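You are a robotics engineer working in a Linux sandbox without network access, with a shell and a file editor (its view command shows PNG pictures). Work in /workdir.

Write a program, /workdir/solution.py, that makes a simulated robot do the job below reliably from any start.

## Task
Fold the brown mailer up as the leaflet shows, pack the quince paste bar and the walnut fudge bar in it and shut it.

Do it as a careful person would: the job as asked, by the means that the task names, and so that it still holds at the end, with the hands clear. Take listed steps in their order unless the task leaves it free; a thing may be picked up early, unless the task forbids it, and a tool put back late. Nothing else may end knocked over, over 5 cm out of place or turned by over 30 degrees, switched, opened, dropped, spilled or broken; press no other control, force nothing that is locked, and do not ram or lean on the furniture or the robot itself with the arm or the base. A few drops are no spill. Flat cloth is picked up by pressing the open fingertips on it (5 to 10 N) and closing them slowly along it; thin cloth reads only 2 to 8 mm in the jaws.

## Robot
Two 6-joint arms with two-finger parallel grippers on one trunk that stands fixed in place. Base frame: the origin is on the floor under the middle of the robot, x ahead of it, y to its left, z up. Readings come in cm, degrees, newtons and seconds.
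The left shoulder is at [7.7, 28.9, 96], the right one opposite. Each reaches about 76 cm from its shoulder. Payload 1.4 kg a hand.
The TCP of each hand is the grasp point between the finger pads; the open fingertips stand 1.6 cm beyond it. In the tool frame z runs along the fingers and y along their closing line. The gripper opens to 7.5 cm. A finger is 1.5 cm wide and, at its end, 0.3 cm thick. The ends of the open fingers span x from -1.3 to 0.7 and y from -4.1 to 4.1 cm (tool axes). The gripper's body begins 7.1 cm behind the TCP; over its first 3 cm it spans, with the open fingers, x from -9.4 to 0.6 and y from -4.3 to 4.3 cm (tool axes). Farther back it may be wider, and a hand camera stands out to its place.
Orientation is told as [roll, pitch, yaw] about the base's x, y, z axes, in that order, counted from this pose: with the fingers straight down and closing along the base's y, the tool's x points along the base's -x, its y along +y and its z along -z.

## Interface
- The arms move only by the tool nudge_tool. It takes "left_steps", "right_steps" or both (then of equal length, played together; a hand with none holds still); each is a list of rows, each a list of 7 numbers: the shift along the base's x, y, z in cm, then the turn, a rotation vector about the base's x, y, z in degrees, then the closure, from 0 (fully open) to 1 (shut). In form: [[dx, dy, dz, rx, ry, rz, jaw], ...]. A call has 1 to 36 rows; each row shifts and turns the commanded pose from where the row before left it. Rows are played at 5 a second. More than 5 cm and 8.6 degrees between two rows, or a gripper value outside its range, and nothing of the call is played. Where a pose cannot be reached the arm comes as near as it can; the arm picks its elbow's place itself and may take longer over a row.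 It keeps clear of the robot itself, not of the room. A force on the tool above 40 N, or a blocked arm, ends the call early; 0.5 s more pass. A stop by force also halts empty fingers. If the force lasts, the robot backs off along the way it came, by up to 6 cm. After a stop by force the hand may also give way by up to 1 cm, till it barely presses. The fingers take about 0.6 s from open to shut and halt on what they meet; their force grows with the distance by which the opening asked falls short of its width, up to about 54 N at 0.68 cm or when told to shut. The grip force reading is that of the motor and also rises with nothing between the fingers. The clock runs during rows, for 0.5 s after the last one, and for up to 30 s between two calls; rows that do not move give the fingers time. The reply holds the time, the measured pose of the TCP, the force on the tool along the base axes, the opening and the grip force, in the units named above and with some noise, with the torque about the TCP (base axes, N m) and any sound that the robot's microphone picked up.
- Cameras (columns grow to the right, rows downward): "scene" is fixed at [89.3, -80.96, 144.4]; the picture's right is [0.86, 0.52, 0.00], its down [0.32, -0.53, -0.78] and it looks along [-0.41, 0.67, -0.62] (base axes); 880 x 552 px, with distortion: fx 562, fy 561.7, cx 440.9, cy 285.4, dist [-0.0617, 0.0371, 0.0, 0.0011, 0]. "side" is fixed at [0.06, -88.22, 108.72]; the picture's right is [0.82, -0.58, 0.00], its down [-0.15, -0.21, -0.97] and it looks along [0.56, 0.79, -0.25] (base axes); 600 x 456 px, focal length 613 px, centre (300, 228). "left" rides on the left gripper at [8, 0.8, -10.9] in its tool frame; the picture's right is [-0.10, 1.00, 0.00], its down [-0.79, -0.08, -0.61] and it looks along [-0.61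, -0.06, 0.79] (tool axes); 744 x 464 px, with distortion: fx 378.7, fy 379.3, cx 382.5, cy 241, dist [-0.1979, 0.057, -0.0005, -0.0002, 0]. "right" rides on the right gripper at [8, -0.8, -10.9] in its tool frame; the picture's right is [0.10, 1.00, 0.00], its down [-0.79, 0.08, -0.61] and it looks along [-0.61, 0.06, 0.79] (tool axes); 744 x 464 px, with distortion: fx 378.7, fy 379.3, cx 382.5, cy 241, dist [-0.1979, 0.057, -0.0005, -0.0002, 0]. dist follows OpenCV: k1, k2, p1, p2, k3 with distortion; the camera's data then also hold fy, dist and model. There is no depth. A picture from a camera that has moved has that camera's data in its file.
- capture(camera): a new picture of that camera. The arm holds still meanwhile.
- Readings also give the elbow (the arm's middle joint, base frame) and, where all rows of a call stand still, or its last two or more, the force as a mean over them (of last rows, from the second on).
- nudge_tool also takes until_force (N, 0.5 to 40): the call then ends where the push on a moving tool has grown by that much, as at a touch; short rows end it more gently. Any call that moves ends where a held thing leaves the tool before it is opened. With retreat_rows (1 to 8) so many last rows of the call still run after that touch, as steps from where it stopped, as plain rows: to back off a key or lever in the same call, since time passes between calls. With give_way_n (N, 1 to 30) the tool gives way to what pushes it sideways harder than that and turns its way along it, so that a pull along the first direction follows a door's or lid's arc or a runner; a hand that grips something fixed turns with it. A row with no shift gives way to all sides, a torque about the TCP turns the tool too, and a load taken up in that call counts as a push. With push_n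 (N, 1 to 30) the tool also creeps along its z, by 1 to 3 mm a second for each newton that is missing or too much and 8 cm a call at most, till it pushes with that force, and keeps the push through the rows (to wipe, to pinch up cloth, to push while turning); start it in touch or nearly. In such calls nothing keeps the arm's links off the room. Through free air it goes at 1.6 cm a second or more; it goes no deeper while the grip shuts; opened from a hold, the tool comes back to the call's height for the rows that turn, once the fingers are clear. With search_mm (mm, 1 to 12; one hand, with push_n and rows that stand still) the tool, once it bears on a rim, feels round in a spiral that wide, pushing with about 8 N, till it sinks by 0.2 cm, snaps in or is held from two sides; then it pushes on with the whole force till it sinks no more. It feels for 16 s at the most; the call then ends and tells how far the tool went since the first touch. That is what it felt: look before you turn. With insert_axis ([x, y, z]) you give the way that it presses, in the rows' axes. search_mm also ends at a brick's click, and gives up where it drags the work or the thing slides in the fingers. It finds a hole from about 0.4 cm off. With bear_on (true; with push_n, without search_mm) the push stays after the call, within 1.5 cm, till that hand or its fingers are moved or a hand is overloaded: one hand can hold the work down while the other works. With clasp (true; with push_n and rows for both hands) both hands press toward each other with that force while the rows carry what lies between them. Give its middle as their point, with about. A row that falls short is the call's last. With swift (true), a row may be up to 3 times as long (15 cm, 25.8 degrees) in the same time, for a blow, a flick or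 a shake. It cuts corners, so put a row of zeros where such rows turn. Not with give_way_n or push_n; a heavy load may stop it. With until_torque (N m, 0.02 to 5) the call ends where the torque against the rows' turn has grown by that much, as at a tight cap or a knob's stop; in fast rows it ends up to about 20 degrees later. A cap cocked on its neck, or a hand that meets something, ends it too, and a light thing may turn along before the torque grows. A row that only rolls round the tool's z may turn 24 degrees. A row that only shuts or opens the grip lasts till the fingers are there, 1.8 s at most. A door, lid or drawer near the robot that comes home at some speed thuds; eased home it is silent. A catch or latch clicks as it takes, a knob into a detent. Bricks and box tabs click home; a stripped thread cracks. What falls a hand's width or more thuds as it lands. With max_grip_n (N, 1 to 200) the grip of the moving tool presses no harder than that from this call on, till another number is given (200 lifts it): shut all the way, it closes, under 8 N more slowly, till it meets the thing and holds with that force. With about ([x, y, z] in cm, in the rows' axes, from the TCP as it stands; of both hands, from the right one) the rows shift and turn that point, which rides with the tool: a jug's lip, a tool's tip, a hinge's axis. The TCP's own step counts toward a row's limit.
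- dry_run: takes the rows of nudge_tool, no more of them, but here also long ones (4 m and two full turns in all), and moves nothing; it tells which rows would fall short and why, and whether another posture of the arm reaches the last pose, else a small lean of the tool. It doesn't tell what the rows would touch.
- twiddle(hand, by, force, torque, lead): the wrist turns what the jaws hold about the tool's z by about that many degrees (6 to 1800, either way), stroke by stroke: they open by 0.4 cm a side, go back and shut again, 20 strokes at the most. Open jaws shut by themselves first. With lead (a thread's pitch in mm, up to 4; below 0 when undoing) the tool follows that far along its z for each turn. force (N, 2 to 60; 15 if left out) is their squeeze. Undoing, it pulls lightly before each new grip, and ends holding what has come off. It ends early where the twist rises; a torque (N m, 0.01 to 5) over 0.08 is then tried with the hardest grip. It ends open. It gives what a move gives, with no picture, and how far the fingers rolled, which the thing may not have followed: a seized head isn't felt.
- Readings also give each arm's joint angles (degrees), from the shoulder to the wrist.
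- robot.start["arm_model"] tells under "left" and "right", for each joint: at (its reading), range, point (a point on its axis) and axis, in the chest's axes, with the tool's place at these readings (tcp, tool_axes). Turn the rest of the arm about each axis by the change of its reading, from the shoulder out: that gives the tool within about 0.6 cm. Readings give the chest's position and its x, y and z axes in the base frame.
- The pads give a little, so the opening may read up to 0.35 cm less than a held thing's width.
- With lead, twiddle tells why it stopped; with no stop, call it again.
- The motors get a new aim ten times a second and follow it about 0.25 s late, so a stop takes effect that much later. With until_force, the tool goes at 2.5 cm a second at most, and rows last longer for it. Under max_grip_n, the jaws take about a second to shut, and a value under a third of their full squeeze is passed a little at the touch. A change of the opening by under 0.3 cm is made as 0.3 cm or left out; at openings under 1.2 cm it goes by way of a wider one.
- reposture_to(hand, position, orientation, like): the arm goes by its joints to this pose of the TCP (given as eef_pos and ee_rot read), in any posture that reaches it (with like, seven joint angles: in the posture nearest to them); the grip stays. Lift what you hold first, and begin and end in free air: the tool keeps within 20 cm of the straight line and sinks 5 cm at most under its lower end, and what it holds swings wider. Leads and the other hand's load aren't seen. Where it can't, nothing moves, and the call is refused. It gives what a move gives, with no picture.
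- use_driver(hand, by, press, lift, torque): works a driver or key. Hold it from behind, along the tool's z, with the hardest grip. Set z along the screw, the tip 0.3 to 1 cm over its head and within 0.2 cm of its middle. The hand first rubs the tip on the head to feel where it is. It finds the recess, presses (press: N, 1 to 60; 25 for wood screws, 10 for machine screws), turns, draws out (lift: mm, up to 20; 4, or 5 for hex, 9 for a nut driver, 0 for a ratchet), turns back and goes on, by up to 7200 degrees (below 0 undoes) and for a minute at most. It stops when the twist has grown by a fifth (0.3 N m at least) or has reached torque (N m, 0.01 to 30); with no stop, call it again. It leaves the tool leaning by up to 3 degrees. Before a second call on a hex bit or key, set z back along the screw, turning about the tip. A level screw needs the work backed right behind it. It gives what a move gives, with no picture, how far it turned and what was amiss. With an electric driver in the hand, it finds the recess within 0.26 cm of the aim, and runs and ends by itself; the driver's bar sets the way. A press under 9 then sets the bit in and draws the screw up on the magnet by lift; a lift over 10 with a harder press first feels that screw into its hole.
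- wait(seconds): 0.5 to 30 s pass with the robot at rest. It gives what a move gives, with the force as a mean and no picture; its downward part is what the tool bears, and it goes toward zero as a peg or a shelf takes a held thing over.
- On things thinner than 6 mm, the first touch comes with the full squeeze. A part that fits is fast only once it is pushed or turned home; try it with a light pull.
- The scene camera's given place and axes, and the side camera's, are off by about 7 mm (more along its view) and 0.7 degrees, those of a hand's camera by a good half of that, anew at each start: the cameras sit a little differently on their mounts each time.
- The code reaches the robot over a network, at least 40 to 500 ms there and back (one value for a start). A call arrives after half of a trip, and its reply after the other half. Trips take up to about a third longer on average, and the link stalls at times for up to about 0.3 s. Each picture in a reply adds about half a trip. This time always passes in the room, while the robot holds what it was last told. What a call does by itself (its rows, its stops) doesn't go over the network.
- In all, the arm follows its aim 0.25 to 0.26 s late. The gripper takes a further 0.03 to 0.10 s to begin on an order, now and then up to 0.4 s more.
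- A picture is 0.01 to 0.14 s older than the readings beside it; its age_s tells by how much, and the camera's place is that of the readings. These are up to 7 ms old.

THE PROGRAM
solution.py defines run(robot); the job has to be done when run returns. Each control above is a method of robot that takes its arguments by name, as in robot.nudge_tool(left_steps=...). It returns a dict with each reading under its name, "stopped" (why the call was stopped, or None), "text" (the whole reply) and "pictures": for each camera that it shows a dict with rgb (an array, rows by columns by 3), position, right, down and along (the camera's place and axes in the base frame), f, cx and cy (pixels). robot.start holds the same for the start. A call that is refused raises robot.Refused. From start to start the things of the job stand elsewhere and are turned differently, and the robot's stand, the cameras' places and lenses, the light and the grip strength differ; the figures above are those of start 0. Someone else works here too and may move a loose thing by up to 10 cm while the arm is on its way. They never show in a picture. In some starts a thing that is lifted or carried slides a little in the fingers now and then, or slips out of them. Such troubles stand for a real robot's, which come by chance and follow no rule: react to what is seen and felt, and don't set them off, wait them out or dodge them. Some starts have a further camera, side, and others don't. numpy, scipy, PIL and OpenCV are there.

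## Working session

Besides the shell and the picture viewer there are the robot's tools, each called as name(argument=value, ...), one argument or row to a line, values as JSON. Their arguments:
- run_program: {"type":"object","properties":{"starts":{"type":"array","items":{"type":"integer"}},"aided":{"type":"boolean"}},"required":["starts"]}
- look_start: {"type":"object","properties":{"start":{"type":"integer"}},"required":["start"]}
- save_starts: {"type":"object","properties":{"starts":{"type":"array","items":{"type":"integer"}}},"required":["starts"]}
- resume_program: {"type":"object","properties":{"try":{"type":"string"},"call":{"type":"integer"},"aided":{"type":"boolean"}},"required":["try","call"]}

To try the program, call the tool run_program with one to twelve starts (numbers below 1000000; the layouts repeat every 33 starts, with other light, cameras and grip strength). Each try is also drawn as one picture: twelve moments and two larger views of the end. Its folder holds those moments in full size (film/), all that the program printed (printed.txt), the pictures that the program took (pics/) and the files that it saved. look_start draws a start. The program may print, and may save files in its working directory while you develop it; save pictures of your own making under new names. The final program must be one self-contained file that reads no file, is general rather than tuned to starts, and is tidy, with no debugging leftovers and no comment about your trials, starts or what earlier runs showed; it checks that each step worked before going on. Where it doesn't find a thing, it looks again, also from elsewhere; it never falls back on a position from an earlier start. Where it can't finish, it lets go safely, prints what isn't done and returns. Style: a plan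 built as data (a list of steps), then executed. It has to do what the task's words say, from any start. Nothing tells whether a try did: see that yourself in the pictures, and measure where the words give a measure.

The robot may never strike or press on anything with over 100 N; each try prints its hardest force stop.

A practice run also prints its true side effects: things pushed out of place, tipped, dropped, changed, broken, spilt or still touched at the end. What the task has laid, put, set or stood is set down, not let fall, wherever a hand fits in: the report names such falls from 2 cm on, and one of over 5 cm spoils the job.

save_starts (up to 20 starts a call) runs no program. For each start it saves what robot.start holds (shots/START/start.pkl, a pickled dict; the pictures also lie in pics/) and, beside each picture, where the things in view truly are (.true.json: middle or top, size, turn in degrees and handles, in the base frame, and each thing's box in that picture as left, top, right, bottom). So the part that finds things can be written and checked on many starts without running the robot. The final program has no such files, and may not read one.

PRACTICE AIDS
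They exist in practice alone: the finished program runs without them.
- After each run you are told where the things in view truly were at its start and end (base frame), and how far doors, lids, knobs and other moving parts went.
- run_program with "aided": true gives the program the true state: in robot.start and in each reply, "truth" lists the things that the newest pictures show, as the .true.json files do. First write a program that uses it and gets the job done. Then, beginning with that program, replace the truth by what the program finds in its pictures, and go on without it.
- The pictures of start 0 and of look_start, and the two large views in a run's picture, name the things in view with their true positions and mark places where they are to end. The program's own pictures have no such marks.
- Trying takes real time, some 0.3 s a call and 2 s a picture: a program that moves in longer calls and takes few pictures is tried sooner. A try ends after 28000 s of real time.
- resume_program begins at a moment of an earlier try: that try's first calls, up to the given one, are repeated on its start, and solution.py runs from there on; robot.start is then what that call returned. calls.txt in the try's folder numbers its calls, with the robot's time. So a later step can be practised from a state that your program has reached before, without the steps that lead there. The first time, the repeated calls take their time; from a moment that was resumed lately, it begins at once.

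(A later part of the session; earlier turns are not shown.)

```bash
cd /workdir && cat src/10_base.py src/20_mailer.py src/30_arm.py
```

```text
"""Fold the brown mailer, pack the two bars in it and shut it.

Lengths are in cm, angles in degrees, forces in N. The mailer's own axes are u (to its right), v (toward its lid)
and z (up from the table). A filter fits a hinged model of the mailer to its outline in the pictures and learns
the errors of the arms and cameras along with it. PLAN, at the end, lists the steps and the check on each.
"""
import re
from contextlib import suppress
from copy import copy
from dataclasses import dataclass, field, replace
from functools import partial
from itertools import product
from typing import Callable

import cv2
import numpy as np
from scipy.ndimage import map_coordinates
from scipy.spatial.transform import Rotation

TABLE = 74.0
HANDS = ("left", "right")
SIDE = {"left": -1, "right": 1}
OTHER = {"left": "right", "right": "left"}
UP = np.array([0.0, 0.0, 1.0])


class Trouble(Exception):
    """A step did not go as it should."""


class OutOfReach(Trouble):
    """A move was not begun, because a hand cannot follow it."""


# ---------------------------------------------------------------- geometry

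def vec(*values):
    return np.array(values, float)


def unit(vector):
    return vector / (np.linalg.norm(vector, axis=-1, keepdims=True) + 1e-12)


def sin(degrees):
    return np.sin(np.radians(degrees))


def cos(degrees):
    return np.cos(np.radians(degrees))


def turn(vector):
    return cv2.Rodrigues(np.radians(np.asarray(vector, float)))[0]


def turn_between(first, second):
    return Rotation.from_matrix(second @ first.T).as_rotvec(degrees=True)


def pose(position, axes):
    matrix = np.eye(4)
    matrix[:3, :3], matrix[:3, 3] = axes, position
    return matrix


def swing(pivot, vector):
    """The motion that turns about a point."""
    axes = turn(vector)
    return pose(pivot - axes @ pivot, axes)


def shifted(error):
    """The motion by a shift and a turn, given as six numbers."""
    return pose(error[:3], turn(error[3:6]))


def carry(matrix, points):
    return np.asarray(points, float) @ matrix[:3, :3].T + matrix[:3, 3]


def squared(axes):
    left, _, right = np.linalg.svd(np.asarray(axes, float))
    return left @ right


def wrap(degrees):
    return (degrees + 180) % 360 - 180


def fill(mask, pixels):
    cv2.fillPoly(mask, [np.round(pixels * 4).astype(np.int32)], 1, shift=2)


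# ---------------------------------------------------------------- the mailer

BOARD = 0.3
CREASE_STIFFNESS = 0.028        # N cm per degree, for each cm of crease


def both_halves(half):
    return half + [(-u, v) for u, v in reversed(half)]


@dataclass
class Panel:
    """A piece of the flat blank, hinged to its parent along u or v; `out` points away from the hinge."""
    parent: str
    hinge: float
    out: tuple
    corners: list

    def __post_init__(self):
        self.out = vec(*self.out, 0)
        self.axis = np.cross(self.out, UP)
        self.pivot = self.out * self.hinge + UP * BOARD / 2
        corners = np.array([(u, v, BOARD / 2) for u, v in self.corners])
        if np.cross(corners, np.roll(corners, -1, 0))[:, 2].sum() < 0:
            corners = corners[::-1]
        outward = corners @ self.out
        self.reach = outward.max() - self.hinge
        self.stiffness = CREASE_STIFFNESS * np.ptp(corners[outward < outward.min() + 0.01] @ self.axis)
        rim, along = [], []
        for a, b in zip(corners, np.roll(corners, -1, 0)):
            count = max(1, round(np.linalg.norm(b - a) / 0.45))
            rim += [a + (b - a) * (i + 0.5) / count for i in range(count)]
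            along += [unit(b - a)] * count
        self.rim, self.along = np.array(rim), np.array(along)
        self.shape = np.zeros((600, 600), np.uint8)
        fill(self.shape, 10 * corners[:, :2] + 300)

    def hides(self, eyes, points):
        """Whether the panel lies between eyes and points, both given as if the blank lay flat."""
        near, far = eyes[..., 2:] - BOARD / 2, points[..., 2:] - BOARD / 2
        crossing = points + (eyes - points) * far / (far - near)
        column, row = np.moveaxis(np.clip(10 * crossing[..., :2] + 300, 0, 599).astype(int), -1, 0)
        return ((near * far < 0) & (abs(far) > 0.2))[..., 0] & (self.shape[row, column] > 0)


def blank():
    panels = {
        "floor": Panel(None, 0, (0, 1), both_halves([(9.32, -5.65), (9.32, 5.65)])),
        "front wall": Panel("floor", 5.65, (0, -1), both_halves(
            [(0.3, -10.75), (0.85, -11.15), (1.07, -11.78), (9, -11.78), (9, -5.65)])),
        "back wall": Panel("floor", 5.65, (0, 1), both_halves([(9, 5.65), (9, 11.76)])),
        "lid": Panel("back wall", 11.76, (0, 1), both_halves([(8.22, 11.76), (8.22, 22.7)])),
        "tuck flap": Panel("lid", 22.7, (0, 1), both_halves(
            [(7.72, 22.7), (7.72, 26.2), (7.44, 27.2), (6.7, 27.93), (5.72, 28.22)])),
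    }
    ear = [(9, 5.97), (13.9, 5.97), (14.2, 6.25), (14.2, 10.03), (11.75, 11.39), (9, 11.59)]
    inner = [(16.1, 5.39), (22, 5.1), (22, 4.05), (22.27, 3.85), (22.27, 2.1), (22, 1.9)]
    wing = [(8.22, 12), (9.4, 12.36), (10.6, 13.1), (12.05, 14.72), (13.38, 16.75), (13.38, 20.3), (8.22, 22.1)]
    for side, s in SIDE.items():
        for name, parent, hinge, corners in (
                ("front ear", "front wall", 9, [(u, -v) for u, v in ear]),
                ("back ear", "back wall", 9, ear),
                ("outer wall", "floor", 9.32, [(9.32, -5.8), (15.42, -5.8), (15.42, 5.8), (9.32, 5.8)]),
                ("wall top", f"{side} outer wall", 15.42, [(15.42, -5.42), (16.1, -5.4), (16.1, 5.4), (15.42, 5.42)]),
                ("inner wall", f"{side} wall top", 16.1, inner + [(u, -v) for u, v in reversed(inner)]),
                ("wing", "lid", 8.22, wing)):
            panels[f"{side} {name}"] = Panel(parent, hinge, (s, 0), [(s * u, v) for u, v in corners])
    return panels


PANELS = blank()
CREASES = list(PANELS)[1:]


def panel_poses(place, angles):
    """Where each panel is carried to, for the mailer at (x, y, yaw) with these crease angles."""
    poses = {"floor": pose((place[0], place[1], TABLE), turn(UP * place[2]))}
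    for name, angle in zip(CREASES, angles):
        panel = PANELS[name]
        poses[name] = poses[panel.parent] @ swing(panel.pivot, panel.axis * angle)
    return poses


def hangs_on(name):
    """The creases between the floor and this panel."""
    return [] if name == "floor" else [name] + hangs_on(PANELS[name].parent)


def is_card(point):
    """Whether a point of the flat blank's plane lies on the blank or close by it."""
    return any(cv2.pointPolygonTest(panel.rim[:, :2].astype(np.float32), tuple(point[:2]), True) > -0.8
               for panel in PANELS.values())

# ---------------------------------------------------------------- the arms

TIP = vec(0, 0, 1.6)
CAMERA = vec(8, 0, -10.9)
FULL_OPENING = 7.5
FINGERS_DOWN = np.diag([-1.0, 1.0, -1.0])
JOINTS = [0, 1, 3, 4, 5, 6]
STIFFNESS = vec(80, 80, 80, 10, 10, 10)             # N m per radian
STRENGTH = vec(11.5, 11.5, 11.5, 2.8, 2.8, 2.8)     # N m
FLEX = 0.07                                         # the links' share in a joint's give, which its reading misses
FRICTION = vec(0.25, 0.6, 0.55, 0.5, 0.35, 0.3)     # degrees by which a joint trails its command
BALL = unit(np.array(list(product((-1, 0, 1), repeat=3)), float))
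# An arm's flaws: joint offsets, its foot's shift and turn, its camera's shift and turn.
FLAW_SPREAD = vec(1.5, 1.5, 1.5, 3, 3, 3, 1, 0.7, 0.5, 0.4, 0.4, 0.4, 0.3, 0.3, 0.3, 0.4, 0.4, 0.4)


def block(xs, ys, zs):
    return np.array(list(product(xs, ys, zs)), float)


def hand_parts(opening):
    """The fingers, the gripper's body, the wrist and the camera, each given by its corners in the tool's axes."""
    blade = [(0.7, 0, 1.6), (0.7, 0.3, 1.6), (-0.7, 0, 1.6), (-0.7, 0.3, 1.6), (-4.5, 0, -2), (-4.5, 1.2, -2)]
    finger = np.vstack([blade, block((0.9, -9), (0, 2.5), (-4.7, -6.5))]) + (0, opening / 2, 0)
    return [finger, finger * (1, -1, 1), block((0.9, -9.4), (-4.5, 4.5), (-6, -9)),
            block((-1.3, -7.3), (-3, 3), (-9, -24)), block((-1, 10), (-1.8, 1.8), (-9.5, -13.5))]


class Arm:
    """One arm: its kinematics, its last readings and its last command."""

    def __init__(self, name, start):
        model, chest = start["arm_model"][name], np.array(start["chest position"])
        self.name = name
        self.zero = np.array(model["at"])[JOINTS]
        self.limits = np.array(model["range"])[JOINTS].T
        self.points = np.array(model["point"])[JOINTS] + chest
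        self.axes = unit(np.array(model["axis"])[JOINTS])
        self.tool = pose(np.array(model["tcp"]) + chest, squared(np.array(model["tool_axes"]).T))
        self.flaws, self.asked = np.zeros(len(FLAW_SPREAD)), np.array(start[f"{name}_joint angles"])[JOINTS]
        self.read(start)
        self.jaw = round(1 - self.opening / FULL_OPENING, 2)
        self.command, self.asked = self.reading, self.joints
        self.aim_here()

    def read(self, reply):
        tilt = Rotation.from_euler("xyz", reply[f"{self.name}_ee_rot"], degrees=True).as_matrix()
        joints = np.array(reply[f"{self.name}_joint angles"])[JOINTS]
        self.joints = joints - FLEX * (self.asked - joints)
        self.flex = self.chain(self.joints)[0] @ np.linalg.inv(self.chain(joints)[0])
        self.reading = self.flex @ pose(reply[f"{self.name}_eef_pos"], tilt @ FINGERS_DOWN)
        self.opening = reply[f"{self.name}_width"]
        self.force = np.array(reply[f"{self.name}_ft_force"])

    def aim_here(self):
        self.goal, self.lead = self.joints, np.zeros(6)
        self.aim = Aim(self.tip(), self.true_pose()[:3, :3], self.jaw)

    def chain(self, joints):
        """The tool's pose, and a point on each joint's axis with that axis."""
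        motion, points, axes = np.eye(4), [], []
        for point, axis, angle in zip(self.points, self.axes, joints - self.zero):
            points.append(motion[:3, :3] @ point + motion[:3, 3])
            axes.append(motion[:3, :3] @ axis)
            motion = motion @ swing(point, axis * angle)
        return motion @ self.tool, np.array(points), np.array(axes)

    def foot(self, flaws):
        return pose(flaws[6:9], np.eye(3)) @ swing(self.points[0], flaws[9:12])

    def correction(self, joints, flaws):
        """The motion from where the tool is read to where it is."""
        return self.foot(flaws) @ self.chain(joints + flaws[:6])[0] @ np.linalg.inv(self.chain(joints)[0])

    def true_pose(self):
        return self.correction(self.joints, self.flaws) @ self.reading

    def tip(self, at=TIP):
        return carry(self.true_pose(), at)

    def parts(self, whole):
        """Points on the hand's convex parts and, for the whole arm, on its links."""
        shares, tool = np.linspace(0, 1, 6)[:, None, None, None], self.true_pose()
        parts = [carry(tool, (part[:, None] * shares + part * (1 - shares)).reshape(-1, 3))
                 for part in hand_parts(self.opening)]
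        points = self.chain(self.joints + self.flaws[:6])[1]
        links = [(np.linspace(a, b, 4)[:, None] + 4.8 * BALL).reshape(-1, 3) for a, b in zip(points[:4], points[1:])]
        return parts + links if whole else parts[:3]

    def solve(self, target, joints):
        """The joint readings that bring the tool truly to a pose, and by how far they miss it."""
        target = np.linalg.inv(self.foot(self.flaws)) @ target
        for _ in range(40):
            tool, points, axes = self.chain(joints + self.flaws[:6])
            gap = np.r_[target[:3, 3] - tool[:3, 3], 20 * np.radians(turn_between(tool[:3, :3], target[:3, :3]))]
            if np.linalg.norm(gap) < 0.005:
                break
            slope = np.vstack([np.cross(axes, tool[:3, 3] - points).T, 20 * axes.T])
            step = np.degrees(np.linalg.solve(slope.T @ slope + 0.5 * np.eye(6), slope.T @ gap))
            joints = np.clip(joints + step * min(1, 20 / abs(step).max()), self.limits[0] + 1, self.limits[1] - 1)
        return joints, np.linalg.norm(gap)

    def posture(self, aim):
        """Like solve, but from an easy posture that faces the aim."""
        x, y, _ = carry(aim.pose(), (0, 0, -18)) - self.points[0]
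        easy = vec(self.zero[0], 15, 85, 50, 90, 0)
        now = self.chain(easy)[0][:3, 3] - self.points[0]
        easy[0] += self.axes[0, 2] * np.degrees(np.arctan2(y, x) - np.arctan2(now[1], now[0]))
        for share in (1 / 3, 2 / 3, 1):
            tool = self.chain(easy + self.flaws[:6])[0]
            easy, miss = self.solve(Aim(carry(tool, TIP), tool[:3, :3], 0).toward(aim, share).pose(), easy)
        return easy, miss

    def command_for(self, aim):
        """The joint angles to ask for, to take the arm on to an aim: they lead it by its friction and give."""
        goal, miss = self.solve(aim.pose(), self.goal)
        if miss > 1:
            raise OutOfReach(f"the {self.name} hand cannot reach {np.round(aim.point, 1)}")
        self.lead = np.clip(self.lead + 2 * (goal - self.goal), -FRICTION, FRICTION)
        self.goal = goal
        tool, points, axes = self.chain(goal)
        torque = np.cross(axes, carry(tool, aim.at) - points) @ aim.force / 100
        torque /= max(1, abs(torque / STRENGTH).max())
        return goal + self.lead + (1 + FLEX) * np.degrees(torque / STIFFNESS)


@dataclass
class Aim:
    """Where a point of the tool is to be, how the tool stands, the jaws' closure and the push at that point."""
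    point: np.ndarray
    axes: np.ndarray
    jaw: float
    force: np.ndarray = field(default_factory=lambda: np.zeros(3))
    at: np.ndarray = field(default_factory=TIP.copy)

    def pose(self):
        return pose(self.point - self.axes @ self.at, self.axes)

    def toward(self, other, share):
        def mix(a, b):
            return a + (b - a) * share
        return Aim(mix(carry(self.pose(), other.at), other.point),
                   turn(turn_between(self.axes, other.axes) * share) @ self.axes,
                   mix(self.jaw, other.jaw), mix(self.force, other.force), other.at)

    def moved(self, shift, force=(0, 0, 0)):
        return replace(self, point=self.point + shift, force=vec(*force))
```

```bash
cd /workdir && cat src/50_body.py src/55_looking.py src/80_plan.py
```

```text
# ---------------------------------------------------------------- moving

LONGEST_LEAD = vec(4, 4, 2.5)


class Body:
    """The robot with what it believes: moves the hands to true poses and takes pictures."""

    def __init__(self, robot):
        self.robot = robot
        self.arms = {name: Arm(name, robot.start) for name in HANDS}
        self.belief = Belief(self.arms)
        self.sounds, self.pictures = [], []
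        self.depth = None               # how far from the robot the blank is to be folded
        self.bars = {}                  # each bar's place as last seen
        self.done = set()               # what was heard or felt to be done

    def read(self, reply):
        for arm in self.arms.values():
            arm.read(reply)
        self.sounds.append(reply.get("heard", ""))

    def heard(self, sound):
        return sound in "".join(self.sounds)

    def wait(self, seconds):
        self.read(self.robot.wait(seconds=seconds))

    def picture(self, camera):
        reply = self.robot.capture(camera=camera)
        self.sounds.append(reply.get("heard", ""))
        return Picture(camera, reply["pictures"][camera], self.belief)

    def look(self, *cameras, shift=0.6, yaw=2.0):
        """Fit the belief to new pictures, searching around if the mailer is not where it was. Gives how far it moved."""
        belief, before = self.belief, self.belief.place.copy()
        self.pictures = [self.picture(camera) for camera in ("scene",) + (cameras or HANDS)]
        belief.loosen(shift, yaw)
        if not belief.learn(self.pictures):
            belief.find(self.pictures, (14, 14, 45), (2, 2, 9))
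            if not belief.learn(self.pictures):
                belief.reset(Belief.PLACE, before, (2, 2, 5))
                raise Trouble("the mailer is not to be seen")
        return np.linalg.norm((belief.place - before) * (1, 1, 0.2))

    def regain(self):
        """A stop or a row that falls short shifts the robot's command: set it anew. The hands must be in free air."""
        for arm in self.arms.values():
            if np.linalg.norm(arm.tip(arm.aim.at) - arm.aim.point) > 0.6:
                tilt = Rotation.from_matrix(arm.command[:3, :3] @ FINGERS_DOWN).as_euler("xyz", degrees=True)
                self.read(self.robot.reposture_to(hand=arm.name, position=arm.command[:3, 3].tolist(),
                                                  orientation=tilt.tolist(), like=np.insert(arm.asked, 2, 0).tolist()))

    def reaches(self, routes, margin=2):
        for hand, route in routes.items():
            arm = self.arms[hand]
            joints = arm.posture(route[0])[0]
            for aim in route:
                joints, miss = arm.solve(aim.pose(), joints)
                if miss > 0.1 or abs(joints - arm.limits).min() < margin:
                    return False
        return True

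    def travel(self, aims, pace=3.5, rest=0):
        """Go through free air, turning the tools the way round that their wrists allow; straight, where that can be."""
        def route(arm, aim, straight):
            last, vias = arm.posture(aim)[0], []
            for share in np.linspace(0, 1, 5 if straight else 9)[1:-1]:
                joints = arm.goal + (last - arm.goal) * share
                tool = arm.foot(arm.flaws) @ arm.chain(joints + arm.flaws[:6])[0]
                via = replace(arm.aim.toward(aim, share), axes=tool[:3, :3])
                joints, miss = arm.solve(via.pose(), joints)
                if not straight or miss > 0.1 or abs(joints - arm.limits).min() < 6:
                    via = replace(via, point=carry(tool, via.at))
                vias.append(via)
            return vias + [aim]

        try:
            self.move({hand: route(self.arms[hand], aim, True) for hand, aim in aims.items()}, pace, rest)
        except OutOfReach:
            self.move({hand: route(self.arms[hand], aim, False) for hand, aim in aims.items()}, pace, rest)

    def move(self, routes, pace=2.0, rest=0, **options):
        """Take hands through their aims in step with each other, by `pace` cm a row, and slow down at the end."""
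        routes = {hand: [route] if isinstance(route, Aim) else route for hand, route in routes.items()}
        arms = [self.arms[hand] for hand in routes]
        saved = [(arm.aim, arm.goal, arm.lead) for arm in arms]
        commands, legs = [], list(zip(*routes.values()))
        try:
            for number, leg in enumerate(legs, 1):
                count = max(rows_between(arm.aim, aim, pace) for arm, aim in zip(arms, leg))
                shares = np.arange(1, count + 1) / count
                for share in np.r_[shares[:-1], 1 - 0.25 / count, 1] if number == len(legs) else shares:
                    aims = [arm.aim.toward(aim, share) for arm, aim in zip(arms, leg)]
                    commands.append([(arm.command_for(aim), aim.jaw) for arm, aim in zip(arms, aims)])
                for arm, aim in zip(arms, leg):
                    arm.aim = aim
        except OutOfReach:
            for arm, state in zip(arms, saved):
                arm.aim, arm.goal, arm.lead = state
            raise
        self.play(arms, commands + commands[-1:] * rest, **options)

    def set_jaws(self, hand, opening):
        """Ask for an opening in one step: on something thin, how far it falls short of its width sets the squeeze."""
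        arm = self.arms[hand]
        arm.aim = replace(arm.aim, jaw=1 - opening / FULL_OPENING)
        self.play([arm], [[(arm.asked, arm.aim.jaw)]] * 4, max_grip_n=200)

    def play(self, arms, commands, **options):
        """Send the hands' commands as rows, in as few calls as they fit in."""
        rows, states = {f"{arm.name}_steps": [] for arm in arms}, []
        for command in commands:
            goals = [arm.chain(joints)[0] for arm, (joints, _) in zip(arms, command)]
            steps = [np.r_[goal[:3, 3] - arm.command[:3, 3], turn_between(arm.command[:3, :3], goal[:3, :3])]
                     for arm, goal in zip(arms, goals)]
            parts = 1 + int(max(max(np.linalg.norm(step[:3]) / 4.9, np.linalg.norm(step[3:]) / 8.4) for step in steps))
            for arm, step, goal, (joints, jaw) in zip(arms, steps, goals, command):
                arm.command, arm.asked, arm.jaw = goal, joints, float(np.clip(jaw, 0, 1))
                rows[f"{arm.name}_steps"] += [[*(step / parts).tolist(), arm.jaw]] * parts
            states += [[(arm.command, arm.asked) for arm in arms]] * parts
        played, missed = 0, 0
        while played < len(states):
            reply = self.robot.nudge_tool(**{key: own[played:played + 36] for key, own in rows.items()}, **options)
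            short = next((reply[key] for key in reply if "out of reach" in key), "")
            last_row = re.search(r"row (\d+).*short by ([\d.]+)", short)
            played += int(last_row[1]) if last_row else 36
            missed += float(last_row[2]) if last_row else 0
            if reply["stopped"] or missed > 1.5:
                self.take_stop(arms, reply, last_row and states[played - 1])
                if "held thing left" in str(reply["stopped"]):
                    return
                raise Trouble(f"the move was cut short ({reply['stopped'] or short})")
            self.read(reply)

    def take_stop(self, arms, reply, last_row):
        """A row that falls short stays the command; after any other stop, the command is where the hands are."""
        for i, arm in enumerate(arms):
            arm.asked = last_row[i][1] if last_row else np.array(reply[f"{arm.name}_joint angles"])[JOINTS]
        self.read(reply)
        for i, arm in enumerate(arms):
            arm.command = last_row[i][0] if last_row else arm.reading
            arm.aim_here()

    def trace(self, routes, pace=0.5, rest=0, leeway=4.0):
        """Push hands from aim to aim, and after each aim make up for what they fell short of it."""
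        leads = {hand: np.zeros(3) for hand in routes}
        for aims in zip(*routes.values()):
            self.move({hand: aim.moved(leads[hand], aim.force) for hand, aim in zip(routes, aims)}, pace, rest)
            for hand, aim in zip(routes, aims):
                miss = aim.point - self.arms[hand].tip(aim.at)
                if np.linalg.norm(miss) > leeway:
                    raise Trouble(f"the {hand} hand has strayed from its way")
                leads[hand] = np.clip(leads[hand] + 0.8 * miss, -LONGEST_LEAD, LONGEST_LEAD)

    def at(self, u, v, z):
        """A point given in the mailer's axes."""
        return carry(self.belief.poses()["floor"], (u, v, z))

    def way(self, u, v, z):
        """A direction given in the mailer's axes."""
        return turn(UP * self.belief.place[2]) @ vec(u, v, z)

    def panel(self, name, angles=()):
        """A panel's pose, with some creases at other angles than they are believed to be."""
        return panel_poses(self.belief.place, [dict(angles).get(c, self.belief.angle(c)) for c in CREASES])[name]

    def local(self, point):
        return carry(np.linalg.inv(self.belief.poses()["floor"]), point)


def rows_between(first, second, pace):
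    distance = np.linalg.norm(carry(first.pose(), second.at) - second.point)
    twist = np.linalg.norm(turn_between(first.axes, second.axes))
    return int(np.ceil(max(distance / pace, twist / 7, np.linalg.norm(second.force - first.force) / 4,
                           abs(second.jaw - first.jaw) * 3, 0.1)))


def leaning(lean, toward, camera):
    """A tool that leans from upright toward one level direction, with its camera toward another."""
    upright = np.stack([unit(camera), np.cross(-UP, unit(camera)), -UP], 1)
    return turn(np.cross(UP, unit(toward)) * lean) @ upright


def bearing(degrees):
    return vec(cos(degrees), sin(degrees), 0)


def pad(axes, toward, opening=FULL_OPENING):
    """The inner corner of the fingertip that lies toward a direction, in the tool's axes."""
    return TIP + (0, np.sign(axes[:, 1] @ toward) * opening / 2, 0)


def level(vector):
    return vector * (1, 1, 0)


def withdrawn(aim, distance):
    return aim.moved(-distance * aim.axes[:, 2])


def viewpoint(target, direction, distance, rise):
    """The aim at which a hand's camera sees a target, clear of the open fingers, from this direction and rise."""
    tool = leaning(70 - rise, direction, direction)
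    return Aim(target + distance * (cos(rise) * direction + sin(rise) * UP) + tool @ (TIP - CAMERA), tool, 0)


# ---------------------------------------------------------------- looking round

VIEWS = ((115, 45, 42), (135, 44, 52), (85, 38, 50))        # bearing, distance and rise of the hands' cameras


def watching(body, hand, side, distance, rise):
    """The aim from which a hand's camera overlooks the mailer."""
    middle, way = np.clip(body.at(0, 0, 3), (40, -10, 0), (47, 10, 100)), bearing(-SIDE[hand] * side)
    return viewpoint(middle + 4 * way, way, distance, rise)


def stand_back(body):
    """Take both hands clear of the mailer and look at it, from one side after another till it is seen."""
    for view in VIEWS:
        with suppress(Trouble):
            body.travel({hand: watching(body, hand, *view) for hand in HANDS}, rest=1)
            body.regain()
            return body.look()
    raise Trouble("the mailer is not to be seen")


def survey(body):
    """Find the flat blank on the table, and from close views of it learn the errors of the arms and cameras."""
    belief = body.belief
    for side, distance, rise in VIEWS:
        body.travel({hand: viewpoint(vec(44, 0, TABLE), bearing(-SIDE[hand] * side), distance + 7, rise)
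                     for hand in HANDS}, rest=1)
        pictures = [body.picture(camera) for camera in ("scene",) + HANDS]
        belief.reset(Belief.PLACE, (43, 0, 0), 1)
        belief.find(pictures, (21, 30, 180), (3, 3, 10))
        if belief.learn(pictures):
            break
    else:
        raise Trouble("the mailer is not to be seen")
    body.depth = np.clip(belief.place[0] - 3, 38, 43)
    middle = np.clip(body.at(0, 6, 0), (38, -4, 0), (46, 4, 100))
    for x, y, z, lean, toward, camera in ((-4, 15, 14, 5, 0, 180), (-2, 12, 10, 40, 90, 180), (2, 14, 9, 30, 160, 200),
                                          (0, 16, 15, 15, 90, 100), (-3, 13, 9, 35, 100, 110)):
        body.travel({hand: Aim(middle + (x, -s * y, z), leaning(lean, bearing(-s * toward), bearing(-s * camera)), 0)
                     for hand, s in SIDE.items()}, rest=2)
        pictures = [body.picture(hand) for hand in HANDS]
        for picture in pictures:
            belief.see_fingertips(picture)
        if not belief.learn(pictures):
            body.look()
    body.done.add("survey")


# ---------------------------------------------------------------- the plan

def folded(least, *creases):
    return lambda body: min(map(body.belief.angle, creases)) >= least


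def noted(what):
    return lambda body: what in body.done


def placed(goal, leeway):
    return lambda body: (abs(gap_to(body, goal(body))) < leeway).all()


@dataclass
class Step:
    goal: str
    action: Callable
    check: Callable
    tries: int = 3


PLAN = [
    Step("find the mailer", survey, noted("survey"), 2),
    *(Step(f"clear the {bar.name} out of the way", partial(clear_bar, bar=bar), partial(out_of_the_way, bar=bar), 5)
      for bar in (QUINCE, FUDGE)),
    Step("lay the blank crosswise", slide_blank, placed(crosswise, (1.8, 2.5, 7)), 7),
    Step("raise the front wall", raise_front_wall, folded(50, "front wall"), 4),
    Step("raise the back wall", raise_back_wall, folded(52, "back wall"), 4),
    Step("stand both walls upright", squeeze_walls, folded(78, "front wall", "back wall")),
    Step("turn the mailer to face the robot", turn_by_front_wall, placed(lambda body: FACING, (1.5, 2.5, 5)), 5),
    *(Step(f"fold the {hand} ears in", partial(fold_ears, hand=hand),
           folded(EAR_FOLDED, f"{hand} front ear", f"{hand} back ear")) for hand in HANDS),
    *(Step(f"fold and lock the {hand} side wall", partial(fold_side, hand=hand), noted(f"{hand} lock"))
      for hand in reversed(HANDS)),
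    *(Step(f"pack the {bar.name}", partial(pack_bar, bar=bar), noted(bar), 4) for bar in (QUINCE, FUDGE)),
    *(Step(f"fold the {hand} wing", partial(fold_wing, hand=hand), folded(82, f"{hand} wing")) for hand in HANDS),
    Step("fold the tuck flap", crease_tuck, folded(38, "tuck flap")),
    Step("shut the lid", tuck_in, folded(85, "lid")),
]


def let_go(body):
    """Take the push off both hands, set down what they carry, open their jaws and draw them out."""
    for hand, arm in body.arms.items():
        free = Aim(arm.tip(), arm.true_pose()[:3, :3], arm.jaw)
        with suppress(Trouble, body.robot.Refused):
            body.move({hand: free}, rest=2)
            if arm.jaw == 1 and arm.opening > 3:
                body.move({hand: free.moved((TABLE + 0.3 - free.point[2]) * UP)}, pace=0.5, until_force=6)
    for hand, arm in body.arms.items():
        free = Aim(arm.tip(), arm.true_pose()[:3, :3], 0.8 if arm.opening < 0.5 else 0)
        with suppress(Trouble, body.robot.Refused):
            body.move({hand: free}, rest=3)
            body.move({hand: withdrawn(free, 10)})


def carry_out(body, step):
    """Try a step, and stand back and look after each try, till its check holds."""
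    for _ in range(step.tries):
        if step.check(body):
            break
        try:
            step.action(body)
        except (Trouble, body.robot.Refused) as trouble:
            print(f"{step.goal}: {trouble}")
            let_go(body)
        stand_back(body)
    return step.check(body)


def run(robot):
    body = Body(robot)
    for number, step in enumerate(PLAN):
        try:
            if carry_out(body, step):
                continue
        except (Trouble, robot.Refused) as trouble:
            print(f"{step.goal}: {trouble}")
            let_go(body)
        print("Not done:", "; ".join(step.goal for step in PLAN[number:]))
        return
    print("The mailer is folded, packed and shut.")
```

```bash
cd /workdir && cat src/60_skills.py
```

```text
# ---------------------------------------------------------------- handling the card

FIN = vec(-1.8, 0, 0.45)        # a point on the sloping edge of the fingers, on the side away from the camera
# Pairs of places on the blank's rim between which two fingertips can hold it, in both orders and on both halves:
# for each place u, v and the bearing from which it is open.
NOOKS = [[(s * u, v, 90 - s * (90 - way)) for u, v, way in pair[::order]] for s, order, pair in product((1, -1), (1, -1), (
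    [(14.7, 6.3, 45), (-14.7, -6.3, 225)], [(10.2, 12.2, 20), (-10.2, 12.2, 160)], [(10.2, 12.2, 20), (-14.7, -6.3, 225)],
    [(8.6, 22.6, 35), (-14.7, -6.3, 225)], [(8.6, 22.6, 35), (3, -12, -90)], [(3, 28.4, 90), (3, -12, -90)]))]
EAR_FOLDED = 70
AHEAD = vec(1, 0, 0)
FACING = vec(41, 0, -90)        # the mailer's place once its front and back wall stand: lid away from the robot


def hand_toward(direction):
    return "left" if direction[1] > 0 else "right"


def homeward(body, hand, point):
    return unit(level(body.arms[hand].points[0] - point))


def ease_off(body, shifts):
    """Take the push off hands where they have got to, and draw them away."""
    routes = {}
    for hand, shift in shifts.items():
        arm = body.arms[hand]
        here = replace(arm.aim, point=arm.tip(arm.aim.at))
        routes[hand] = [here.moved(0.1 * unit(shift)), here.moved(shift)]
    body.move(routes)


def crosswise(body):
    """Where the flat blank is to lie: with its lid to the left or to the right, whichever is nearer."""
    yaw = 180 * round(body.belief.place[2] / 180)
    return vec(body.depth, -9 * cos(yaw), yaw)


def slide_routes(place, motion, nooks, lean):
    """The aims of two fingertips that stand on the table and carry the flat blank along between two of its nooks."""
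    floors = [panel_poses(place + motion * share, [])["floor"] for share in np.linspace(0, 1, 7)]
    points = np.array([carry(floor, [(u, v, 0) for u, v, _ in nooks]) for floor in floors])
    routes = {}
    for hand, nook, own, other in zip(HANDS, nooks, points.swapaxes(0, 1), points.swapaxes(0, 1)[::-1]):
        inwards, ways, out = unit(other - own), unit(np.gradient(own, axis=0)), bearing(place[2] + nook[2])
        backs = np.cross(UP, inwards) * SIDE[hand]
        tools = [leaning(np.interp(point[0], (28, 56), (3, lean)), back, back) for point, back in zip(own, backs)]
        aims = [Aim(point + 0.7 * abs(tool[2, 0]) * UP, tool, 1, 2.5 * inward + 1.2 * (way - UP))
                for point, tool, inward, way in zip(own, tools, inwards, ways)]
        routes[hand] = [aims[0].moved(2 * out + 7 * UP), aims[0].moved(2 * out + 0.7 * UP), aims[0].moved(2 * out, -2 * UP),
                        aims[0].moved(0, -2.5 * out - 1.5 * UP)] + aims
    return routes


def slide_blank(body):
    """Take the flat blank between two fingertips, and slide and turn it as far toward its place as they reach."""
    place = body.belief.place.copy()
    gap = crosswise(body) - place

    def skew(routes):
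        """How far the fingertips stand behind one another, at the worst; too near the robot counts as well."""
        left, right = (np.array([aim.point for aim in routes[hand]]) for hand in HANDS)
        return np.degrees(np.arccos(unit(left - right)[:, 1].min())) + 8 * max(0, 29 - np.r_[left, right][:, 0].min())

    for share, lean in product((1, 0.8, 0.6, 0.4, 0.2), (15, 30)):
        choices = sorted((slide_routes(place, gap * share, nooks, lean) for nooks in NOOKS), key=skew)
        routes = next((routes for routes in choices if skew(routes) < 48 and body.reaches(routes)), None)
        if routes:
            break
    else:
        raise Trouble("the mailer is out of reach")
    body.travel({hand: route[0] for hand, route in routes.items()})
    if body.look() > 1:
        raise Trouble("the mailer has been moved")
    body.move({hand: route[1] for hand, route in routes.items()}, pace=2.5)
    body.move({hand: route[2:4] for hand, route in routes.items()}, pace=0.6, rest=1)
    body.trace({hand: route[4:] for hand, route in routes.items()}, pace=1)
    ease_off(body, {hand: 6 * UP - level(route[-1].force) / 4 for hand, route in routes.items()})
    body.belief.state[Belief.PLACE] += gap * share
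    body.belief.loosen(1.5, 5)


def hold_down(body, hand, point, tool, press=18):
    down = Aim(point, tool, 1)
    body.move({hand: [withdrawn(down, 7), withdrawn(down, 0.7)]}, pace=3)
    body.move({hand: down.moved(0, -press * UP)}, pace=0.6)


def against_holder(body, hand, aims, **options):
    """Take one hand through its aims while the other holds the mailer down and takes up half the sideways push."""
    hold = body.arms[OTHER[hand]].aim
    body.move({hand: aims, OTHER[hand]: [hold.moved(0, hold.force * UP - level(aim.force) / 2) for aim in aims]},
              **options)


def spot(name, reach, along, depth=0.0):
    """A point of the flat blank: from a panel's hinge outward, along the hinge, and below the panel's middle."""
    panel = PANELS[name]
    return panel.pivot + panel.out * reach + panel.axis * along - UP * depth


def springback(name, angle):
    """The moment with which a crease resists being folded slowly."""
    return PANELS[name].stiffness * min(angle, 0.35 * angle + 12)


def pry(body, hand, creases, edge, push, angle):
    """Press a finger against a flat panel's edge and raise it by friction, so slowly that its creases give."""
    name, arm = creases[-1], body.arms[hand]
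    panel, out = PANELS[name], body.way(*PANELS[name].out)

    def aim(now):
        place = body.panel(name, dict.fromkeys(creases, now / len(creases)))
        tool = leaning(15 - now / 3, out, np.cross(out, UP) * -np.sign(out[1]))
        force = UP * (1 + 2 * springback(name, min(now / len(creases), 13)) / panel.reach) - push * panel.out
        return Aim(carry(place, edge), tool, 0.55, place[:3, :3] @ force, pad(tool, out, 0.45 * FULL_OPENING))

    touch, lift = aim(0).moved(0), 0
    body.travel({hand: touch.moved(1.5 * out + 7 * UP)})
    body.move({hand: touch.moved(1.2 * out + 0.7 * UP)}, pace=3)
    route = [touch.moved(1.2 * out, -2 * UP), touch.moved(0, -2 * UP - 5 * out), touch.moved(0, -2 * UP - push * out)]
    against_holder(body, hand, route, pace=0.5)
    start = (touch.point - arm.tip(touch.at)) @ out
    for now in np.linspace(0, angle, min(7, 1 + angle // 5)):
        goal = aim(now)
        against_holder(body, hand, [goal.moved(lift * UP, goal.force)], pace=0.15, rest=12 * (now == angle))
        if (goal.point - arm.tip(goal.at)) @ out > start + 0.8:
            break
        lift = np.clip(lift + 0.5 * (goal.point - arm.tip(goal.at))[2], -1, 1.2)
    here = replace(arm.aim, point=arm.tip(touch.at))
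    against_holder(body, hand, [here.moved(0.5 * out), here.moved(2 * out), here.moved(4.5 * out + 6 * UP)], pace=1.5)
    for crease in creases:
        body.belief.guess(crease, 11, 6)


def pry_open(body, hand, creases, edge, push=11, lifts=(16, 33), enough=8):
    """Pry a flat panel up till a fingertip fits under it. A short first lift leaves a gap for a better hold."""
    for more in (0, 0, 2):
        if sum(map(body.belief.angle, creases)) < enough:
            for angle in lifts:
                pry(body, hand, creases, edge, push + more, angle)
            body.look()
    if sum(map(body.belief.angle, creases)) < 0.75 * enough:
        raise Trouble(f"the {creases[-1]} does not come off the table")


def pressing(body, name, angles, point, tool, extra=0.0):
    """The aim at which a shut fingertip holds a panel, and the creases that it hangs on, at these angles."""
    place = body.panel(name, angles)
    force = springback(name, angles[name]) / ((point - PANELS[name].pivot) @ PANELS[name].out) + extra
    return Aim(carry(place, point), tool, 1, place[:3, 2] * force)


def near_side(body):
    """The sign of u on the robot's side, when the mailer lies crosswise."""
    return -np.sign(body.way(1, 0, 0)[0])


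def wall_aims(body, name, angles, reach=4.6, **options):
    """The aims at which a fingertip holds the front or the back wall at these angles."""
    panel = PANELS[name]
    point = spot(name, reach, 3 * near_side(body) * panel.axis[0], 0.4)
    tool = leaning(55, body.way(*panel.out), -AHEAD)
    return [pressing(body, name, {name: angle}, point, tool, **options) for angle in angles]


def slip_under(body, hand, name, u, depth):
    """Slide a shut fingertip along the table under the raised edge of a panel."""
    panel = PANELS[name]
    out = body.way(*panel.out)
    low = Aim(body.at(u, 0, 0.3) + out * (panel.hinge + panel.reach), leaning(55, out, -AHEAD), 1)
    body.move({hand: [low.moved(2 * out + 2 * UP), low.moved(1.5 * out, -1.5 * UP)]}, pace=1.5)
    body.trace({hand: [low.moved(-share * depth * out, -3 * out) for share in (0.3, 0.7, 1)]})


def overfold_wall(body, hand, name, angles):
    """Push a wall past upright and hold it there till its crease has given."""
    body.belief.guess(name, 68, 10)
    body.trace({hand: wall_aims(body, name, (*angles, 120, 120))})
    body.wait(3)
    body.move({hand: [aim.moved(0) for aim in wall_aims(body, name, (80, 50))]})


def raise_front_wall(body):
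    body.belief.settle()
    back, u = body.way(0, 1, 0), 3 * near_side(body)
    hand, tool = hand_toward(-back), leaning(25, back, -AHEAD)
    body.travel({OTHER[hand]: Aim(body.at(u, 5, 10), tool, 1)})
    hold_down(body, OTHER[hand], body.at(u, 1, BOARD), tool)
    pry_open(body, hand, ["front wall"], vec(u, -11.78, 0.1))
    slip_under(body, hand, "front wall", u, 1.8)
    overfold_wall(body, hand, "front wall", (25, 45, 65, 85, 105))
    ease_off(body, {hand: -6 * back + 5 * UP, OTHER[hand]: 3 * back + 9 * UP})


def raise_back_wall(body):
    """Lift the lid by its tuck flap till the back wall stays off the table, then get behind that wall and raise it."""
    back, u = body.way(0, 1, 0), 3 * near_side(body)
    hand, holding, tool = hand_toward(back), leaning(32, -back, -AHEAD), leaning(55, back, -AHEAD)
    holder = OTHER[hand]

    def around(radius, angle):
        return Aim(body.at(u, 5.65 + radius * cos(angle), radius * sin(angle)), tool, 1)

    body.travel({holder: Aim(body.at(0, -6, 13), holding, 1), hand: Aim(body.at(0, 32, 12), leaning(15, back, -AHEAD), 0.55)})
    lying = body.belief.angle("back wall") < 20
    if lying and body.belief.angle("tuck flap") < 9:
        body.move({holder: Aim(body.at(0, 10, 9), holding, 1)}, pace=3)
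        hold_down(body, holder, body.at(u, 16.5, BOARD), holding)
        pry_open(body, hand, ["tuck flap"], vec(u, 28.22, 0.1))
        ease_off(body, {holder: 8 * UP})
    hold_down(body, holder, body.at(u, 0, BOARD), holding)
    body.belief.guess("back wall", 45, 20)
    if lying:
        radius = np.interp(body.belief.angle("tuck flap"), (20, 55), (19.7, 16.8))
        slip_under(body, hand, "tuck flap", u, 22.7 - radius)
        body.move({hand: [around(radius - angle / 90, angle) for angle in range(10, 101, 15)]}, pace=1.2, rest=8)
        body.move({hand: [around(20, 80), around(24, 55)]}, pace=2.5)
    body.move({hand: [around(25, 30), around(17, 11)]}, pace=2.5)
    body.trace({hand: [around(9, 19)]})
    overfold_wall(body, hand, "back wall", (40, 55, 70, 85, 105))
    ease_off(body, {hand: 5 * back + 1 * UP, holder: -3 * back + 9 * UP})
    body.move({hand: body.arms[hand].aim.moved(14 * back + 5 * UP)}, pace=3)
    body.belief.guess("lid", 0, 5)


def squeeze_walls(body, angle=148):
    """Fold the front and the back wall toward each other, so far that they spring back to upright."""
    walls = {hand_toward(body.way(*PANELS[name].out)): name for name in ("front wall", "back wall")}
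    outs = {hand: body.way(*PANELS[name].out) for hand, name in walls.items()}
    firsts = {hand: wall_aims(body, name, [body.belief.angle(name)], 5.3)[0] for hand, name in walls.items()}
    body.travel({hand: aim.moved((17 if walls[hand] == "back wall" else 8) * outs[hand] + 6 * UP)
                 for hand, aim in firsts.items()})
    body.move({hand: [aim.moved(4 * outs[hand]), aim.moved(outs[hand])] for hand, aim in firsts.items()})
    routes = {}
    for hand, name in walls.items():
        routes[hand] = [aim.moved(0, level(aim.force) * 0.3 - UP) for aim in wall_aims(body, name, (80, 95), 4.9)]
        routes[hand] += [aim.moved(0, aim.force * 0.7) for aim in wall_aims(body, name, (108, 120), 4.9)]
        routes[hand] += wall_aims(body, name, [131], 4.9)
        routes[hand] += wall_aims(body, name, [141], 4.9, extra=6) + wall_aims(body, name, [angle] * 3, 4.9, extra=13)
    body.trace(routes, rest=2, leeway=1.8)
    body.wait(4)
    body.move({hand: [aim.moved(0, aim.force * share) for aim, share in zip(wall_aims(body, name, (120, 95, 70)), (0.6, 0.1, 0))]
               for hand, name in walls.items()}, pace=1)
    body.move({hand: body.arms[hand].aim.moved(9 * outs[hand] + 3 * UP) for hand in HANDS})
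    for name in walls.values():
        body.belief.guess(name, 87, 6)
    for hand in HANDS:
        body.belief.guess(f"{hand} front ear", -7, 10)
        body.belief.guess(f"{hand} back ear", -15, 12)
    body.belief.guess("lid", -6, 5)
    body.belief.loosen(1.5, 4)


def gap_to(body, goal):
    return np.r_[goal[:2] - body.belief.place[:2], wrap(goal[2] - body.belief.place[2])]


def turn_by_front_wall(body):
    """Pinch the standing front wall and turn the mailer to face the robot, as far as the wrist allows."""
    place, wall, gap = body.belief.place.copy(), body.panel("front wall"), gap_to(body, FACING)
    hand = hand_toward(body.at(0, -20, 0))
    grip, floor = carry(wall, spot("front wall", 2.6, 0)), body.panel("floor")
    upright = wall[:3, :3] @ PANELS["front wall"].out

    def stroke(side, share):
        across = side * wall[:3, 0]
        start = pose(grip, np.stack([across, np.cross(-upright, across), -upright], 1))
        places = [panel_poses(place + gap * part, [])["floor"] @ np.linalg.inv(floor) @ start
                  for part in np.linspace(0, share, 7)]
        return [Aim(there[:3, 3], there[:3, :3], 1) for there in places]

    side, share = next((side, share) for share in np.linspace(1, 0, 11) for side in (1, -1)
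                       if body.reaches({hand: stroke(side, share)}, margin=8))
    route = stroke(side, share)
    start = replace(route[0], jaw=0.55)
    body.travel({hand: start.moved(9 * upright)})
    body.move({hand: start})
    body.move({hand: route[0]}, rest=4, max_grip_n=15)
    body.move({hand: route[1:]}, pace=1)
    end = replace(route[-1], jaw=0.6)
    body.move({hand: [end, end]}, rest=2)
    body.move({hand: end.moved(9 * UP)})
    body.belief.state[Belief.PLACE] += gap * share
    body.belief.loosen(1, 4)
    for name in ("front wall", "back wall"):
        body.belief.guess(name, body.belief.angle(name) - 2, 3)


def in_box(hand, out=15, back=28, roll=0):
    """A tool that leans to its own side and toward the robot, its camera turned from the robot toward that side."""
    up = unit(vec(-np.tan(np.radians(back)), -SIDE[hand] * np.tan(np.radians(out)), 1))
    return leaning(np.degrees(np.arccos(up[2])), level(up), bearing(180 + SIDE[hand] * roll))


def fold_ear(body, hand, wall, angle=146):
    """Sweep an ear inward past square. The fingertip pushes low, so that the ear's wall is swayed little."""
    name, end = f"{hand} {wall} ear", 1 if wall == "back" else -1

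    def aim(now, reach, height):
        back = np.interp(now, (30, 90), (10, 20) if wall == "back" else (20, 5))
        point = vec(SIDE[hand] * (9 + reach), end * (5.65 + height), -0.25)
        push = pressing(body, name, {name: now}, point, in_box(hand, 30, back, -72))
        return push.moved(0, push.force - UP * np.linalg.norm(push.force) * 0.6 * (now > 80))

    first = aim(body.belief.angle(name) - 25, 4.4, 2.2).moved(0)
    outside = first.moved(body.way(SIDE[hand] * 6, 0, 0))
    body.move({hand: [outside.moved(8 * UP), outside, first]}, pace=2)
    path = [(10, 4.4, 2.2), (40, 4.3, 2.4), (70, 4, 2.8), (95, 3.7, 2.6), (115, 3.7, 2.1), (132, 3.7, 1.7)]
    body.trace({hand: [aim(*step) for step in path + [(angle, 3.7, 1.3)] * 3]}, rest=1)
    body.move({hand: [aim(115, 3.7, 1.5).moved(0, -UP), aim(90, 3.7, 1.5).moved(0), aim(65, 3.7, 1.5).moved(0)]}, pace=1)
    body.move({hand: body.arms[hand].aim.moved(body.way(SIDE[hand] * 6, 0, 4))})
    body.belief.guess(name, 85, 10)


def fold_ears(body, hand):
    body.travel({hand: Aim(body.at(SIDE[hand] * 20, 0, 13), in_box(hand, 30, 5, -72), 1)})
    hold_floor(body, OTHER[hand])
    for wall in ("front", "back"):
        if body.belief.angle(f"{hand} {wall} ear") < EAR_FOLDED:
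            fold_ear(body, hand, wall)
            body.belief.guess(f"{wall} wall", min(body.belief.angle(f"{wall} wall"), 81), 4)
    leave_floor(body, OTHER[hand])


def flap(hand, rise, curl):
    """The crease angles of a side flap whose outer wall has risen and whose inner wall has curled so far."""
    return {f"{hand} outer wall": rise, f"{hand} wall top": curl / 2, f"{hand} inner wall": curl / 2}


def astride(body, hand, lean, back=25):
    """A tool whose jaws close across a side wall, leaning outward and toward the robot."""
    front = body.way(0, -1, 0)
    return turn(np.cross(UP, body.way(SIDE[hand], 0, 0)) * lean) @ leaning(back, front, front)


def roll_aims(body, hand, path):
    """Aims for the inner fingertip on a side flap. Where no opening is given, the outer one backs the outer wall."""
    name, out, aims = f"{hand} inner wall", body.way(SIDE[hand], 0, 0), []
    for rise, curl, reach, lean, opening in path:
        tool = astride(body, hand, lean, np.interp(lean, (30, 55), (25, 12)))
        push = pressing(body, name, flap(hand, rise, curl), spot(name, reach, 0, 0.2) - (0, 1, 0), tool)
        if opening is None:
            opening = (9.55 - abs(body.local(push.point)[0])) / cos(lean)
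            push.force = push.force * UP - 2 * out
        aims.append(replace(push, jaw=1 - opening / FULL_OPENING, at=pad(tool, -out, opening)))
    return aims


def straighten_walls(body, hand):
    """Nudge the front and the back wall upright: leaning, they hold their ears too high for a side flap to roll over."""
    out, back = body.way(SIDE[hand], 0, 0), body.way(0, 1, 0)
    touch = Aim(body.at(SIDE[hand] * 7.5, -6.2, 3.2), in_box(hand, 30, 20, -72), 1)
    body.travel({hand: touch.moved(-3.5 * back + 8 * UP)})
    body.move({hand: [touch.moved(-3.5 * back), touch.moved(0, 2 * back)]}, pace=1.5, rest=6)
    body.move({hand: [touch.moved(-1.5 * back), touch.moved(-3 * back + 11 * UP)]}, pace=1.5)
    touch = Aim(body.at(SIDE[hand] * 7.8, 6.5, 2.8), astride(body, hand, 50, 0), 1)
    way_in = [touch.moved(11 * out + 4 * back + 7 * UP), touch.moved(8 * out + 4.5 * back), touch.moved(4.5 * back)]
    body.travel({hand: touch.moved(10 * out - 8 * back + 12 * UP)})
    body.move({hand: way_in}, pace=2.5)
    body.move({hand: touch.moved(0, -2 * back)}, pace=1, rest=6)
    body.move({hand: [touch.moved(1.5 * back), touch.moved(8 * out + 2 * back), touch.moved(12 * out + 8 * UP)]})
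    for name in ("front wall", "back wall"):
        body.belief.guess(name, 86, 4)


def hold_floor(body, hand):
    tool = in_box(hand, 10, 24)
    body.travel({hand: Aim(body.at(SIDE[hand] * 4, -5, 13), tool, 1)})
    hold_down(body, hand, body.at(SIDE[hand] * 2, -0.3, BOARD), tool)


def leave_floor(body, hand):
    ease_off(body, {hand: -12 * in_box(hand, 10, 24)[:, 2]})
    body.move({hand: body.arms[hand].aim.moved(body.way(SIDE[hand] * 14, 0, 0))}, pace=3)


def roll_flap(body, hand):
    """Roll a side flap up, over the ears and down into the box.

    The fingertip pushes close to the narrow top at first, so that both of its creases bend.
    """
    out = body.way(SIDE[hand], 0, 0)
    outer, top, inner = map(body.belief.angle, flap(hand, 0, 0))
    if outer < 25:
        low = Aim(body.at(SIDE[hand] * 21.5, -1, 0.4), astride(body, hand, 55, 12), 1)
        body.travel({hand: low.moved(4 * out + 6 * UP)})
        body.move({hand: [low.moved(3 * out + 2 * UP), low.moved(2 * out), low.moved(-0.8 * out)]}, pace=1.5)
        path = [(10, 28, 4.4, 55, 0), (30, 40, 4.4, 55, 0), (50, 48, 3.8, 45, 3), (70, 54, 3, 35, 6)]
    else:
        path = [(outer - 10, top + inner - 10, 3, 35, 6.6), (max(outer, 70), max(top + inner, 54), 2.6, 33, 6.6)]
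        body.travel({hand: roll_aims(body, hand, path)[0].moved(4 * UP + 2 * out)})
    path += [step for step in ((86, 62, 2.1, 30, 6.6), (90, 85, 1.9, 24, 5), (90, 105, 1.9, 16, None))
             if step[1] > top + inner]
    for name, angle, spread in zip(flap(hand, 0, 0), (70, 60, 80), (20, 3, 40)):
        body.belief.guess(name, angle, spread)
    body.trace({hand: roll_aims(body, hand, path + [(90, 120, 2.2, 8, None)])})
    leave_floor(body, OTHER[hand])
    body.trace({hand: roll_aims(body, hand, [(90, *step, 0, None) for step in ((135, 3), (149, 4), (156, 5.2))])})


def across_wall(body, hand, height, opening, push=0):
    """The aim at which the outer finger lies against a side wall and the other is inside the box."""
    middle = min(9, 9.6 - opening / 2)
    return Aim(body.at(SIDE[hand] * middle, -1, height), astride(body, hand, 0), 1 - opening / FULL_OPENING, -push * UP)


def close_wall(body, hand):
    """Squeeze a rolled flap low down, till its tabs have slid over the floor to their slots."""
    arm, out = body.arms[hand], body.way(SIDE[hand], 0, 0)
    body.move({hand: across_wall(body, hand, 1.3, arm.opening + 0.2)})
    body.move({hand: across_wall(body, hand, 1.3, 0.6)}, pace=0.4, rest=4, max_grip_n=200)
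    if arm.opening > 1:
        body.set_jaws(hand, 0.1)
    if not 0.7 < arm.opening < 1.25:
        raise Trouble(f"the {hand} side wall does not close")
    body.belief.state[Belief.PLACE] += out * (out @ (arm.tip() - arm.aim.point))
    for name, angle in zip(flap(hand, 0, 0), (89.6, 75, 104)):
        body.belief.guess(name, angle, 3)


def stroke_wall(body, hand):
    """Stroke a doubled wall down till its tabs click. The grip is sought at which the pads just slide."""
    arm, opening = body.arms[hand], 0.8
    for _ in range(5):
        body.set_jaws(hand, 1.7)
        if body.heard("click"):
            break
        body.move({hand: across_wall(body, hand, 2.9, 1.7)}, rest=1)
        body.set_jaws(hand, opening)
        for push in (14, 18, 22, 25):
            body.move({hand: across_wall(body, hand, 2.9, opening, push)}, rest=3)
            slid = arm.tip()[2] < TABLE + 1.7
            if slid or body.heard("click"):
                break
        body.move({hand: replace(arm.aim, point=arm.tip()).moved(0)})
        opening += -0.04 if slid else 0.03
    body.move({hand: replace(across_wall(body, hand, 2.5, 0), jaw=0.3 if body.heard("click") else 0)}, rest=2)
    body.move({hand: withdrawn(arm.aim, 10)})


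def press_wall(body, hand):
    """Lay the fingers' sloping edges on a double wall and press its tabs home."""
    out = body.way(SIDE[hand], 0, 0)
    top = Aim(body.at(SIDE[hand] * 8.8, -0.6, 6.4), leaning(38, out, -out), 0.45, at=FIN)
    body.travel({hand: top.moved(3 * UP + out)})
    body.move({hand: [top.moved(0.5 * UP), top.moved(0, -18 * UP)]}, pace=1, rest=8)
    body.move({hand: [top, top.moved(5 * UP + 4 * out)]})


def fold_side(body, hand):
    """Fold a side flap over its ears into a double wall."""
    belief, creases = body.belief, list(flap(hand, 0, 0))

    def doubled():
        outer, top, inner = map(belief.angle, creases)
        return outer > 82 and top + inner > 160

    body.sounds.clear()
    if doubled():
        body.travel({hand: across_wall(body, hand, 11, 4.4).moved(body.way(SIDE[hand] * 0.8, -4, 0))})
        body.move({hand: across_wall(body, hand, 1.3, 4.4).moved(body.way(SIDE[hand] * 0.8, 0, 0))})
    else:
        hold_floor(body, OTHER[hand])
        if f"{OTHER[hand]} lock" not in body.done:
            straighten_walls(body, hand)
        if belief.angle(creases[0]) < 25:
            pry_open(body, hand, creases[1:], vec(SIDE[hand] * 22, 0, 0.1), 8, [44], 5)
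        roll_flap(body, hand)
    close_wall(body, hand)
    stroke_wall(body, hand)
    if not body.heard("click"):
        stand_back(body)
    if doubled():
        press_wall(body, hand)
    belief.loosen(1, 4)
    if body.heard("click"):
        body.done.add(f"{hand} lock")
        for name in (*creases, f"{hand} front ear", f"{hand} back ear"):
            belief.fix(name, 89.5)
        for name in ("front wall", "back wall"):
            belief.guess(name, 87, 2.5)
```

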